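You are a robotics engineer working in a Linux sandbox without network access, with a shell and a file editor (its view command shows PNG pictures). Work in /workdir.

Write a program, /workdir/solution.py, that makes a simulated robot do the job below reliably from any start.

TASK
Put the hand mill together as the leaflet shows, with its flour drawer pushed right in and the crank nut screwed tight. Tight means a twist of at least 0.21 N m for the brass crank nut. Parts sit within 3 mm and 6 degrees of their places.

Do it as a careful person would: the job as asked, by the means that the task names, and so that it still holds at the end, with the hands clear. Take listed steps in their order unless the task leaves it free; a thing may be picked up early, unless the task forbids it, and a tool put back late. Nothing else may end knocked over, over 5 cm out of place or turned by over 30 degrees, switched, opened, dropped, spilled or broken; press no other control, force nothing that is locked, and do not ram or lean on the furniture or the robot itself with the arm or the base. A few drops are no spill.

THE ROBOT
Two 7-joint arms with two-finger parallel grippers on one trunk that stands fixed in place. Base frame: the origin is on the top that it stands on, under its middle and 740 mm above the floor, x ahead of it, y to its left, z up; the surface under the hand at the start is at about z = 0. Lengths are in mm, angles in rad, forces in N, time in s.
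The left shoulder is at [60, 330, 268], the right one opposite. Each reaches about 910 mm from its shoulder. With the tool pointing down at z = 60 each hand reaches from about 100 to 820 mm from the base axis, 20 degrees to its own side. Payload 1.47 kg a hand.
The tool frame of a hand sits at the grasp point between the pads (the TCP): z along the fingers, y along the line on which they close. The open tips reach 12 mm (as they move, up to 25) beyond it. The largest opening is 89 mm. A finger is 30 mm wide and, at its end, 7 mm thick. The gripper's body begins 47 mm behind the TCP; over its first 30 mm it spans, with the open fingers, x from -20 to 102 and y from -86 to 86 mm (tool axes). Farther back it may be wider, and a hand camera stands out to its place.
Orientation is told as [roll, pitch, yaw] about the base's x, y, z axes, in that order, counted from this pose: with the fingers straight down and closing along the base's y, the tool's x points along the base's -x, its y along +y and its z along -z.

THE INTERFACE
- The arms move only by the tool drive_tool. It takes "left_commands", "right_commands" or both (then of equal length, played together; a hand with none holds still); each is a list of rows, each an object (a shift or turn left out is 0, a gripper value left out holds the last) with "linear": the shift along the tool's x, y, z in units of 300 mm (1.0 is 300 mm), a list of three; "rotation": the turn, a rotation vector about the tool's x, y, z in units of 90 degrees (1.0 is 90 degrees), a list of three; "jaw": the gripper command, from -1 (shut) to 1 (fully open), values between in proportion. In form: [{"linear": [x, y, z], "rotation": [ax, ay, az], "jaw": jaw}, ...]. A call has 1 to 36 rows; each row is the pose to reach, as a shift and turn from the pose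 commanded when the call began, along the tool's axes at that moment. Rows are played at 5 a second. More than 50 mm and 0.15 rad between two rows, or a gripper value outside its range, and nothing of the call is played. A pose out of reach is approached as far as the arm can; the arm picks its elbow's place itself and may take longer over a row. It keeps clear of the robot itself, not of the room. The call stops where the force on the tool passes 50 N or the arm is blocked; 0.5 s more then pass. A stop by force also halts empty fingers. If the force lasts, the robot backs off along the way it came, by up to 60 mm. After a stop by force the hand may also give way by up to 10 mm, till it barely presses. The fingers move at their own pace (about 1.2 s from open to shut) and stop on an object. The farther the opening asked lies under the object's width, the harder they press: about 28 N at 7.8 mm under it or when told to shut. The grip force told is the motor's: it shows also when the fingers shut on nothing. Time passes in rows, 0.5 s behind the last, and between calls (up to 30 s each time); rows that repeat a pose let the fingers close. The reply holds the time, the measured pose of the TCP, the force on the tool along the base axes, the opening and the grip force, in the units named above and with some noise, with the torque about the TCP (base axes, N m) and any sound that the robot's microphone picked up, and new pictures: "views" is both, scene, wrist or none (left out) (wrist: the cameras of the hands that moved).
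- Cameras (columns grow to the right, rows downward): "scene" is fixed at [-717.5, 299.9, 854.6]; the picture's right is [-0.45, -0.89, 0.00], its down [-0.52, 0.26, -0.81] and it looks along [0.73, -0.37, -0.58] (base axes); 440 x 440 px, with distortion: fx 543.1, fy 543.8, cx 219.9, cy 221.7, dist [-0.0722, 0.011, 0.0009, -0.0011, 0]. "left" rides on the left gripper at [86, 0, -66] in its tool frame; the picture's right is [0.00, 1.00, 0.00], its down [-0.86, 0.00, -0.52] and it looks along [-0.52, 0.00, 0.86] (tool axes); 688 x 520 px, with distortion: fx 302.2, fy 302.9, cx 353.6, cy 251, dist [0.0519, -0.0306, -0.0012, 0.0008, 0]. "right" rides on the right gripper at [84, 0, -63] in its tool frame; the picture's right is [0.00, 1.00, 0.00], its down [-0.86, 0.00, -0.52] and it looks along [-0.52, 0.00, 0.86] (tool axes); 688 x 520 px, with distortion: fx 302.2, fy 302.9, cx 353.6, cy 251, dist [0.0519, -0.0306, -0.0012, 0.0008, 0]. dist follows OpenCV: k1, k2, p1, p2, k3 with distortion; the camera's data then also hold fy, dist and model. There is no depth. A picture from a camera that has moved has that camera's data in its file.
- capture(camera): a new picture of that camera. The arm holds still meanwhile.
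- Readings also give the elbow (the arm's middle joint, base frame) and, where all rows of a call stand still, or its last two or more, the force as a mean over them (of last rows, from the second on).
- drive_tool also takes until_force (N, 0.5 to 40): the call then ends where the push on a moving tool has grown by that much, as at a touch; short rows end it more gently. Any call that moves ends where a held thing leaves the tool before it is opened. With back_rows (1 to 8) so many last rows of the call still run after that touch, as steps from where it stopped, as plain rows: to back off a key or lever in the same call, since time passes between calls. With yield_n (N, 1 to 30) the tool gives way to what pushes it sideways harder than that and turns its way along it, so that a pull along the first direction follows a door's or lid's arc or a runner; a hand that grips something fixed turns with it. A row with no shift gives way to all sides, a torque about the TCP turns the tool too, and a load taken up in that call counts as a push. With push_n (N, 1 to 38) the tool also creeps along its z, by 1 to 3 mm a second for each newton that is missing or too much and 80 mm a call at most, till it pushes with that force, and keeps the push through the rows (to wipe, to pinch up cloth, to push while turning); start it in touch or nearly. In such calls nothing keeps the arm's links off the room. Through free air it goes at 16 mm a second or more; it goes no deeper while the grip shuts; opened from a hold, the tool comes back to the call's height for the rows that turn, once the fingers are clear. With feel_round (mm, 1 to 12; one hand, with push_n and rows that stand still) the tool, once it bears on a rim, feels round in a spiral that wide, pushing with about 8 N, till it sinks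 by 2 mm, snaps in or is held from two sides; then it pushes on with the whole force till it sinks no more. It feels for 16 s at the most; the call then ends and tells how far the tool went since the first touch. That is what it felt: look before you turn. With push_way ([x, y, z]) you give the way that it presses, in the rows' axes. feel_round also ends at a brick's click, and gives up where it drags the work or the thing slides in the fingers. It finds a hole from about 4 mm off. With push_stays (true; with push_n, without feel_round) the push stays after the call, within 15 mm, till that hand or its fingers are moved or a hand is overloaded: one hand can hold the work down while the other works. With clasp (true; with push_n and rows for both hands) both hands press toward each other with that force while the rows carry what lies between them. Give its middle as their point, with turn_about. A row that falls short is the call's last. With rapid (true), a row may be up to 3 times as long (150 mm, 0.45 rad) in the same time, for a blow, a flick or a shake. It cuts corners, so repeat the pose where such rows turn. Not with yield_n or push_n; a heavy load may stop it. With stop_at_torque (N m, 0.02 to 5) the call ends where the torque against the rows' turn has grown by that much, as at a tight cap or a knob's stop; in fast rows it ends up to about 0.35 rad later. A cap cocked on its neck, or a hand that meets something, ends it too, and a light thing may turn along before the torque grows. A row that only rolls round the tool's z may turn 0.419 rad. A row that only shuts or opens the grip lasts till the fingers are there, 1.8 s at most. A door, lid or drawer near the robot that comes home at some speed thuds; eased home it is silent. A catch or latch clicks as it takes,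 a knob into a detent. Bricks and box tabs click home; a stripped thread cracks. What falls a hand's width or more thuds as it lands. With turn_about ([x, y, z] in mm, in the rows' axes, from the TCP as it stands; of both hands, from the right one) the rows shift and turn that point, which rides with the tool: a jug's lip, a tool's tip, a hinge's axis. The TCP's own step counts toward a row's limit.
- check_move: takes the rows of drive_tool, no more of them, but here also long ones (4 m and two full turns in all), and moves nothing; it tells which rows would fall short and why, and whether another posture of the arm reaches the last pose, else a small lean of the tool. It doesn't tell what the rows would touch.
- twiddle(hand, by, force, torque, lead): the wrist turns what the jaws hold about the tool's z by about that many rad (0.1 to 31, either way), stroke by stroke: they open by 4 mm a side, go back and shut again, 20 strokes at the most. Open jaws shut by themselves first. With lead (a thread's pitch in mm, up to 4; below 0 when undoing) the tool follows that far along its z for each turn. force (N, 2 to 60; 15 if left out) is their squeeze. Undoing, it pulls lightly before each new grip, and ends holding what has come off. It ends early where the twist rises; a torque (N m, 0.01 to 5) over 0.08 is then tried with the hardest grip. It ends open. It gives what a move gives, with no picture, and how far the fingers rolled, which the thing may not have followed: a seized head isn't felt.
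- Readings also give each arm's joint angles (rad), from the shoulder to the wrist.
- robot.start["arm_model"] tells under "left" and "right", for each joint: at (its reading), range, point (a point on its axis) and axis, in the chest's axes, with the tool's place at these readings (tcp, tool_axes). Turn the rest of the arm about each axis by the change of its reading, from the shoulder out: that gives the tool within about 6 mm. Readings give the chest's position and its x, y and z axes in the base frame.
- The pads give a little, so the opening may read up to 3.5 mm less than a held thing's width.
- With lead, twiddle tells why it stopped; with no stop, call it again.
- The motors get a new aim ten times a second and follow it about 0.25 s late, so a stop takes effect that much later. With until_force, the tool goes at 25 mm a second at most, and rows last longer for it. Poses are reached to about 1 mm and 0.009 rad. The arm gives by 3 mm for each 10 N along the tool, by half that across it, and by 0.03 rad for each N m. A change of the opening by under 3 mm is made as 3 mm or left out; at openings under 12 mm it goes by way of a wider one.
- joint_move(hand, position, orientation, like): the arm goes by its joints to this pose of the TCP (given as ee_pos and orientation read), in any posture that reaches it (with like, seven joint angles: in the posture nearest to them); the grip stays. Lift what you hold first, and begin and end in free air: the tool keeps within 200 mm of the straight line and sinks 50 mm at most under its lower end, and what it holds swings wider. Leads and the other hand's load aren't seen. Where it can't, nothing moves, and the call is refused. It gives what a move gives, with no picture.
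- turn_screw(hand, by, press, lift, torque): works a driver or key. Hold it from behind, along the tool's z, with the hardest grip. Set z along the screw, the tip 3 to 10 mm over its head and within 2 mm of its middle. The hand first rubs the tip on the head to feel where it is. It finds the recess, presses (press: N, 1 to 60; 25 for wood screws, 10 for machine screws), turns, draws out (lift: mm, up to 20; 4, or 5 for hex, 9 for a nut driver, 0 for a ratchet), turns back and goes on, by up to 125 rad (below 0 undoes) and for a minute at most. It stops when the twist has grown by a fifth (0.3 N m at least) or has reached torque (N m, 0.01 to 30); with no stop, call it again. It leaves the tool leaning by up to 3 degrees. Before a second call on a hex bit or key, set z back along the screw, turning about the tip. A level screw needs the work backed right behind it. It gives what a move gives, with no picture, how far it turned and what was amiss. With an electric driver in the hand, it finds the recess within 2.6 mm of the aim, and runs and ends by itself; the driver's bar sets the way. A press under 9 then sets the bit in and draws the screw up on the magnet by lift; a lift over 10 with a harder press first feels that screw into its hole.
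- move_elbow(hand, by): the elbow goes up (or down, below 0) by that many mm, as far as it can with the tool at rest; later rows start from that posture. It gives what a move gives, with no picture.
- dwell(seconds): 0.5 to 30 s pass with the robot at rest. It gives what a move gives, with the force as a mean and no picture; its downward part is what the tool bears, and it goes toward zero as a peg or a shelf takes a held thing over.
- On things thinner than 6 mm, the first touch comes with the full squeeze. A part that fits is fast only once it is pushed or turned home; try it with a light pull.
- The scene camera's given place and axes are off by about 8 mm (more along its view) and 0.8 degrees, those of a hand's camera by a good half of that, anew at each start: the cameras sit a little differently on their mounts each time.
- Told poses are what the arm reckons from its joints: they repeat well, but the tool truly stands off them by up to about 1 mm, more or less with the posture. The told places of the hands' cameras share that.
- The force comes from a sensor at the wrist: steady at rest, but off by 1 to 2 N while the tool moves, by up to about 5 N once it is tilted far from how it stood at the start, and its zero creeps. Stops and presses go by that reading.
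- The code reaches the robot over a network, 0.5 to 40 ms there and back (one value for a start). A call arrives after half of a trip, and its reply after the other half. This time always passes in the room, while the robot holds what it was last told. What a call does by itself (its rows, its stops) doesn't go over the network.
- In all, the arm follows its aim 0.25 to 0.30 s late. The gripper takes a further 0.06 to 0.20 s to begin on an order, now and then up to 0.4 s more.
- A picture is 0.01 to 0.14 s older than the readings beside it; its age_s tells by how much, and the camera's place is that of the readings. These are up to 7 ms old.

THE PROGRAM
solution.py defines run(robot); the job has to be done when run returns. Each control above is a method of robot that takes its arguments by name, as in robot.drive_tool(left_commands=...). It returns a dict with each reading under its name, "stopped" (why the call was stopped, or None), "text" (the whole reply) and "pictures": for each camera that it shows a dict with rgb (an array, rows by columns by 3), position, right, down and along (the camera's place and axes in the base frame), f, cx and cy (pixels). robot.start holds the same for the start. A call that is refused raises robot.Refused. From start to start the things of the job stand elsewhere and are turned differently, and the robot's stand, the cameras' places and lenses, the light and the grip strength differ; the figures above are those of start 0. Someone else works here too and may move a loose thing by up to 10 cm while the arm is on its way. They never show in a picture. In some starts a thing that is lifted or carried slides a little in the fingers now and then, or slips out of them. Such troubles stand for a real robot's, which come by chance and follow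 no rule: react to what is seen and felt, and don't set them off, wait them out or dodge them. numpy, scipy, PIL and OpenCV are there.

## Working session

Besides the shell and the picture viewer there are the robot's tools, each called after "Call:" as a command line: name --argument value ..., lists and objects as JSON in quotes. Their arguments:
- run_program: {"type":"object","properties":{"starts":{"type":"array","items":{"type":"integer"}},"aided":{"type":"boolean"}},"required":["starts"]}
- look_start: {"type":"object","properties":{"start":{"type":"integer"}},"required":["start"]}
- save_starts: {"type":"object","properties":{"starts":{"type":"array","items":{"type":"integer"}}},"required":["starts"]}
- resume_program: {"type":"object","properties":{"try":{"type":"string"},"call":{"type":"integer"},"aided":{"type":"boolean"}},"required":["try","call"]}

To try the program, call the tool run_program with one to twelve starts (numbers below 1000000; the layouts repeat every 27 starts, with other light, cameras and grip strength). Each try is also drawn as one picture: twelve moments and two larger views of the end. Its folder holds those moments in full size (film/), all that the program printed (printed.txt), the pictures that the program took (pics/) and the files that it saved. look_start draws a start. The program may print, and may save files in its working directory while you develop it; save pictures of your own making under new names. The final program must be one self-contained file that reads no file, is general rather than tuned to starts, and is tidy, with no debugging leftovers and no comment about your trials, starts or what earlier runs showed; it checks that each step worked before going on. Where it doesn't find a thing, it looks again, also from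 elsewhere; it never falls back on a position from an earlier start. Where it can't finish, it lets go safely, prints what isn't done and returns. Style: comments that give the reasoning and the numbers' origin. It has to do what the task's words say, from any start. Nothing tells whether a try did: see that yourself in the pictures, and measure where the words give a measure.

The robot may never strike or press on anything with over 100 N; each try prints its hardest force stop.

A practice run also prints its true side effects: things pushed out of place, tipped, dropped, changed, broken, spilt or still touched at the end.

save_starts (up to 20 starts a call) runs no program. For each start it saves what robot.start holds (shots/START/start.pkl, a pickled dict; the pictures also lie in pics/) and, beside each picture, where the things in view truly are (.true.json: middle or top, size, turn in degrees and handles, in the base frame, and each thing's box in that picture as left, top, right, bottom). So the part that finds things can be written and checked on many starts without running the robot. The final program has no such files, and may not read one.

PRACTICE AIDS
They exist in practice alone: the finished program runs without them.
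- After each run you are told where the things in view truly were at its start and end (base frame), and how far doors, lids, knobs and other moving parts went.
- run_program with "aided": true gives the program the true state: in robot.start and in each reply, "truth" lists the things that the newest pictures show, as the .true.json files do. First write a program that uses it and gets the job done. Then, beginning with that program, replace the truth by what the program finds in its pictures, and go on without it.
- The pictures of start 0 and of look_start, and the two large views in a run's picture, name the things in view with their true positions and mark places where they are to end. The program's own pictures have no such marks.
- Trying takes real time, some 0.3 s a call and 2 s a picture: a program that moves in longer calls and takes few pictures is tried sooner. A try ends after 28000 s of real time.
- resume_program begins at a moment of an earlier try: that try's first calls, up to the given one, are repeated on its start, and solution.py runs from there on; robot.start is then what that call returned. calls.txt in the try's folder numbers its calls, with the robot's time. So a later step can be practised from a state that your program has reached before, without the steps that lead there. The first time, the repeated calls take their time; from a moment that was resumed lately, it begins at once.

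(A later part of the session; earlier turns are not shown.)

Call:
run_program --starts '[287,290,295,300,305,310]'

```text
start 287: the program ran to its end; ended at 1040 s after 544 calls; force stops 0; side effects: none; picture: runs/066_start287/film.png
truly, at the start (base frame, mm): hand mill base middle [268.0, -250.0, 49.0], turned -46.0 degrees; flour drawer middle [203.0, -93.0, 20.0], turned -96.0 degrees; grey bed stone middle [591.0, -158.0, 12.0], turned 41.0 degrees; beige runner stone middle [424.0, -361.0, 20.0], turned -93.0 degrees; stone casing middle [372.0, -9.0, 33.0], turned 36.0 degrees; mill cover middle [155.0, 36.0, 14.0], turned -143.0 degrees; blue hopper middle [430.0, -166.0, 30.0], turned 106.0 degrees; drive shaft middle [675.0, -360.0, 80.0], turned -6.0 degrees; mill crank middle [347.0, 181.0, 23.0], turned -33.0 degrees; brass crank nut middle [577.0, -262.0, 9.0], turned -180.0 degrees; mill leaflet middle [654.0, 12.0, 133.0], turned -46.0 degrees
truly, at the end (base frame, mm): hand mill base middle [268.0, -250.0, 49.0], turned -47.0 degrees; flour drawer middle [247.0, -271.0, 35.0], turned -47.0 degrees; grey bed stone middle [283.0, -236.0, 74.0], turned 134.0 degrees; beige runner stone middle [283.0, -236.0, 106.0], turned 47.0 degrees; stone casing middle [283.0, -236.0, 95.0], turned 79.0 degrees; mill cover middle [283.0, -236.0, 135.0], turned -32.0 degrees; blue hopper middle [283.0, -236.0, 164.0], turned 156.0 degrees; drive shaft middle [283.0, -236.0, 182.0], turned 134.0 degrees; mill crank middle [285.0, -239.0, 251.0], turned -46.0 degrees; brass crank nut middle [283.0, -236.0, 248.0], turned -114.0 degrees
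While fitting the drawer: the drawer is not right in.
While fitting the drawer: the drawer is not right in.
While fitting the bed stone: the bed stone slipped out of the fingers.
While fitting the bed stone: the bed stone slipped out of the fingers.
While fitting the runner stone: the runner stone slipped out of the fingers.
Done: all parts are in place, and the nut bore a twist of 0.31 N m.

start 290: the program ran to its end; ended at 845 s after 454 calls; force stops 0; side effects: none; picture: runs/066_start290/film.png
truly, at the start (base frame, mm): hand mill base middle [415.0, -108.0, 49.0], turned 42.0 degrees; flour drawer middle [153.0, -222.0, 20.0], turned 148.0 degrees; grey bed stone middle [426.0, -347.0, 12.0], turned -93.0 degrees; beige runner stone middle [600.0, -237.0, 20.0], turned 62.0 degrees; stone casing middle [287.0, 19.0, 33.0], turned -88.0 degrees; mill cover middle [127.0, -12.0, 14.0], turned -45.0 degrees; blue hopper middle [250.0, -314.0, 30.0], turned 48.0 degrees; drive shaft middle [759.0, -263.0, 80.0], turned -66.0 degrees; mill crank middle [94.0, 120.0, 23.0], turned -171.0 degrees; brass crank nut middle [645.0, -342.0, 9.0], turned 134.0 degrees; mill leaflet middle [609.0, 34.0, 133.0], turned -50.0 degrees
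truly, at the end (base frame, mm): hand mill base middle [415.0, -108.0, 49.0], turned 42.0 degrees; flour drawer middle [436.0, -129.0, 35.0], turned 42.0 degrees; beige runner stone middle [401.0, -93.0, 106.0], turned -45.0 degrees; stone casing middle [401.0, -93.0, 95.0], turned -70.0 degrees; mill cover middle [401.0, -93.0, 135.0], turned 42.0 degrees; blue hopper middle [401.0, -93.0, 164.0], turned -18.0 degrees; drive shaft middle [401.0, -93.0, 182.0], turned -47.0 degrees; mill crank middle [404.0, -90.0, 251.0], turned 43.0 degrees; brass crank nut middle [401.0, -93.0, 248.0], turned -24.0 degrees
While fitting the nut: the nut slipped out of the fingers.
While fitting the nut: the nut slipped out of the fingers.
Done: all parts are in place, and the nut bore a twist of 0.34 N m.

start 295: the program ran to its end; ended at 783 s after 421 calls; force stops 0; side effects: none; picture: runs/066_start295/film.png
truly, at the start (base frame, mm): hand mill base middle [290.0, -206.0, 49.0], turned 106.0 degrees; flour drawer middle [30.0, -196.0, 20.0], turned 35.0 degrees; grey bed stone middle [315.0, -419.0, 12.0], turned -143.0 degrees; beige runner stone middle [443.0, -316.0, 20.0], turned -65.0 degrees; stone casing middle [193.0, 67.0, 33.0], turned 139.0 degrees; mill cover middle [154.0, -62.0, 14.0], turned -20.0 degrees; blue hopper middle [535.0, -513.0, 30.0], turned 179.0 degrees; drive shaft middle [649.0, -348.0, 80.0], turned -37.0 degrees; mill crank middle [111.0, 136.0, 23.0], turned 37.0 degrees; brass crank nut middle [505.0, -362.0, 9.0], turned 9.0 degrees; mill leaflet middle [573.0, -12.0, 133.0], turned -51.0 degrees
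truly, at the end (base frame, mm): hand mill base middle [290.0, -206.0, 49.0], turned 106.0 degrees; flour drawer middle [318.0, -197.0, 35.0], turned 106.0 degrees; grey bed stone middle [270.0, -211.0, 74.0], turned -77.0 degrees; beige runner stone middle [270.0, -211.0, 106.0], turned 19.0 degrees; stone casing middle [270.0, -211.0, 95.0], turned 150.0 degrees; mill cover middle [270.0, -211.0, 135.0], turned -28.0 degrees; blue hopper middle [269.0, -211.0, 164.0], turned 174.0 degrees; drive shaft middle [269.0, -211.0, 182.0], turned 107.0 degrees; mill crank middle [267.0, -206.0, 251.0], turned 107.0 degrees; brass crank nut middle [268.0, -210.0, 248.0], turned 83.0 degrees
While fitting the runner stone: the fingers did not get round the runner stone.
Done: all parts are in place, and the nut bore a twist of 0.33 N m.

start 300: the program ran to its end; ended at 818 s after 421 calls; force stops 0; side effects: none; picture: runs/066_start300/film.png
truly, at the start (base frame, mm): hand mill base middle [447.0, -132.0, 49.0], turned -135.0 degrees; flour drawer middle [137.0, -83.0, 20.0], turned -50.0 degrees; grey bed stone middle [424.0, -434.0, 12.0], turned 27.0 degrees; beige runner stone middle [332.0, -374.0, 20.0], turned 31.0 degrees; stone casing middle [336.0, 171.0, 33.0], turned 153.0 degrees; mill cover middle [234.0, -252.0, 14.0], turned -101.0 degrees; blue hopper middle [387.0, -268.0, 30.0], turned -129.0 degrees; drive shaft middle [590.0, -253.0, 80.0], turned -67.0 degrees; mill crank middle [241.0, 88.0, 23.0], turned 138.0 degrees; brass crank nut middle [571.0, -422.0, 9.0], turned 105.0 degrees; mill leaflet middle [617.0, 18.0, 133.0], turned -38.0 degrees; shaft holder middle [590.0, -253.0, 20.0], turned -67.0 degrees
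truly, at the end (base frame, mm): hand mill base middle [447.0, -132.0, 49.0], turned -135.0 degrees; flour drawer middle [425.0, -111.0, 35.0], turned -135.0 degrees; beige runner stone middle [461.0, -147.0, 106.0], turned -42.0 degrees; stone casing middle [461.0, -147.0, 95.0], turned 86.0 degrees; mill cover middle [461.0, -146.0, 135.0], turned -34.0 degrees; blue hopper middle [461.0, -147.0, 164.0], turned -98.0 degrees; drive shaft middle [461.0, -147.0, 182.0], turned -135.0 degrees; mill crank middle [458.0, -150.0, 251.0], turned -135.0 degrees; brass crank nut middle [461.0, -147.0, 248.0], turned -25.0 degrees
Done: all parts are in place, and the nut bore a twist of 0.32 N m.

start 305: the program ran to its end; ended at 818 s after 439 calls; force stops 0; side effects: none; picture: runs/066_start305/film.png
truly, at the start (base frame, mm): hand mill base middle [471.0, -181.0, 49.0], turned 109.0 degrees; flour drawer middle [163.0, -241.0, 20.0], turned -172.0 degrees; grey bed stone middle [431.0, -416.0, 12.0], turned -93.0 degrees; beige runner stone middle [556.0, -528.0, 20.0], turned -143.0 degrees; stone casing middle [451.0, 192.0, 33.0], turned -14.0 degrees; mill cover middle [228.0, -51.0, 14.0], turned 173.0 degrees; blue hopper middle [306.0, -374.0, 30.0], turned 64.0 degrees; drive shaft middle [648.0, -367.0, 80.0], turned -5.0 degrees; mill crank middle [195.0, 165.0, 23.0], turned -57.0 degrees; brass crank nut middle [529.0, -351.0, 9.0], turned -105.0 degrees; mill leaflet middle [664.0, -20.0, 133.0], turned -50.0 degrees; shaft holder middle [648.0, -367.0, 20.0], turned -5.0 degrees
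truly, at the end (base frame, mm): hand mill base middle [471.0, -181.0, 49.0], turned 109.0 degrees; flour drawer middle [499.0, -170.0, 35.0], turned 109.0 degrees; stone casing middle [452.0, -187.0, 95.0], turned -40.0 degrees; mill cover middle [451.0, -187.0, 135.0], turned 102.0 degrees; blue hopper middle [451.0, -187.0, 164.0], turned 37.0 degrees; drive shaft middle [451.0, -187.0, 182.0], turned -71.0 degrees; mill crank middle [450.0, -183.0, 251.0], turned 110.0 degrees; brass crank nut middle [451.0, -187.0, 248.0], turned 88.0 degrees
Done: all parts are in place, and the nut bore a twist of 0.31 N m.

start 310: the program ran to its end; ended at 857 s after 485 calls; force stops 0; side effects: none; picture: runs/066_start310/film.png
truly, at the start (base frame, mm): hand mill base middle [316.0, -164.0, 49.0], turned -49.0 degrees; flour drawer middle [107.0, -102.0, 20.0], turned 39.0 degrees; grey bed stone middle [221.0, -293.0, 12.0], turned -128.0 degrees; beige runner stone middle [261.0, -381.0, 20.0], turned 145.0 degrees; stone casing middle [210.0, 6.0, 33.0], turned -22.0 degrees; mill cover middle [125.0, 144.0, 14.0], turned 129.0 degrees; blue hopper middle [379.0, -332.0, 30.0], turned -107.0 degrees; drive shaft middle [565.0, -365.0, 80.0], turned -57.0 degrees; mill crank middle [335.0, 245.0, 23.0], turned 55.0 degrees; brass crank nut middle [579.0, -470.0, 9.0], turned -50.0 degrees; mill leaflet middle [507.0, -43.0, 133.0], turned -46.0 degrees; shaft holder middle [565.0, -365.0, 20.0], turned -57.0 degrees
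truly, at the end (base frame, mm): hand mill base middle [316.0, -164.0, 49.0], turned -49.0 degrees; flour drawer middle [294.0, -184.0, 35.0], turned -49.0 degrees; grey bed stone middle [330.0, -151.0, 74.0], turned -50.0 degrees; beige runner stone middle [330.0, -151.0, 106.0], turned 135.0 degrees; stone casing middle [330.0, -151.0, 95.0], turned 17.0 degrees; mill cover middle [330.0, -151.0, 135.0], turned -122.0 degrees; blue hopper middle [330.0, -151.0, 164.0], turned -86.0 degrees; drive shaft middle [330.0, -151.0, 182.0], turned -138.0 degrees; mill crank middle [333.0, -154.0, 251.0], turned -48.0 degrees; brass crank nut middle [330.0, -151.0, 248.0], turned 156.0 degrees
While fitting the casing: the casing is not where it was.
Done: all parts are in place, and the nut bore a twist of 0.35 N m.
```

```bash
cd /workdir && cmp solution.py dev/final_c.py && cmp solution.py runs/066_start287/solution.py && echo "deliverable = tested file"; python3 -c "
from PIL import Image
import glob
W=Image.new('RGB',(688*3,520*2))
for i,s in enumerate((287,290,295,300,305,310)):
    f=sorted(g for g in glob.glob(f'runs/066_start{s}/pics/*.png') if 'scene' not in g)[-1]
    W.paste(Image.open(f),(688*(i%3),520*(i//3)))
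W.save('dev/m066.png')
"; grep -n "open(\|pickle\|truth" solution.py | head; cat runs/06[236]_start*/printed.txt | grep -c slipped; for d in runs/06[0236]_start*; do echo $d $(grep -c slipped $d/printed.txt) $(grep -c "not right in" $d/printed.txt); done
```

```text
deliverable = tested file
10
runs/060_start200 0 0
runs/060_start205 0 0
runs/060_start210 2 0
runs/060_start215 0 0
runs/060_start220 0 0
runs/060_start225 0 0
runs/062_start230 0 1
runs/062_start235 0 0
runs/062_start240 0 1
runs/062_start245 0 0
runs/062_start250 0 1
runs/062_start255 4 0
runs/063_start260 0 1
runs/063_start265 0 0
runs/063_start270 0 0
runs/063_start275 0 0
runs/063_start280 0 0
runs/063_start285 1 0
runs/066_start287 3 2
runs/066_start290 2 0
runs/066_start295 0 0
runs/066_start300 0 0
runs/066_start305 0 0
runs/066_start310 0 0
```

View /workdir/dev/m066.png

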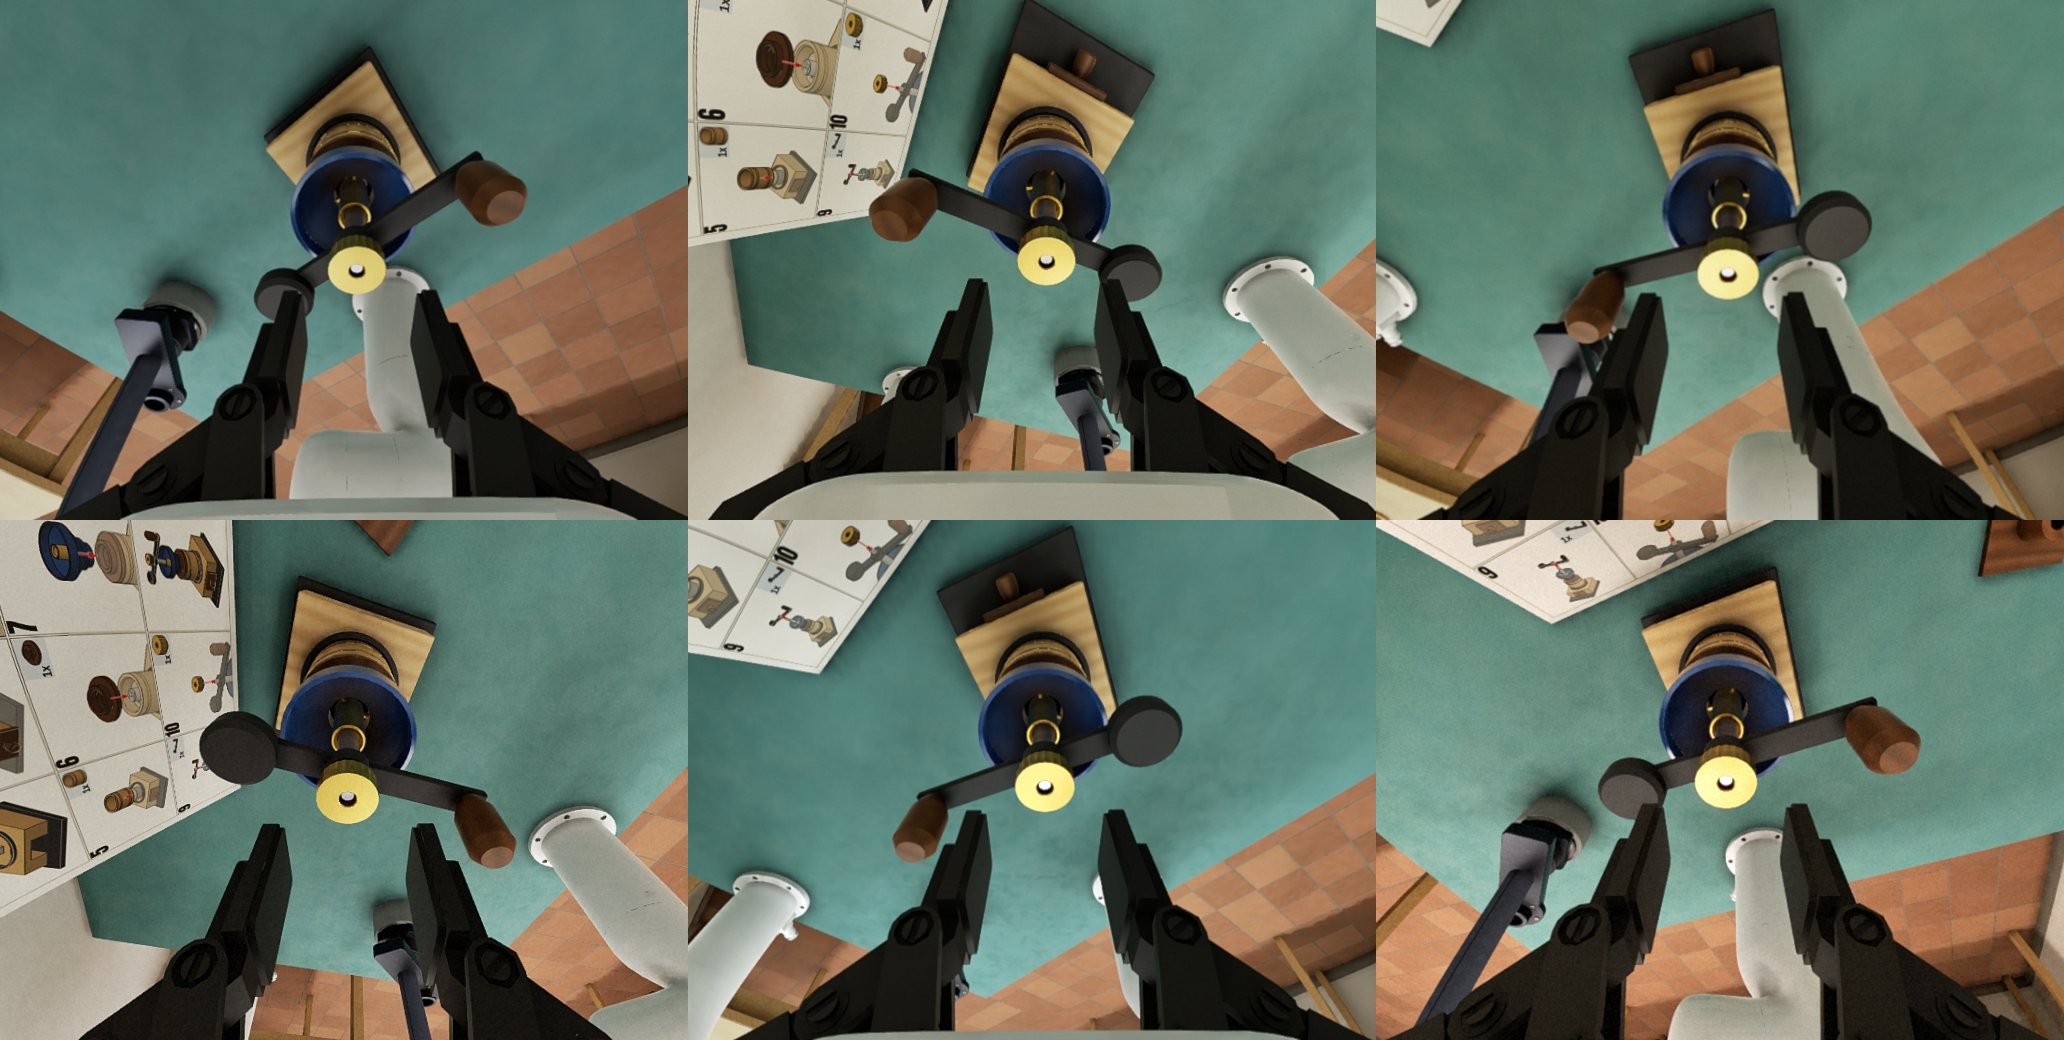

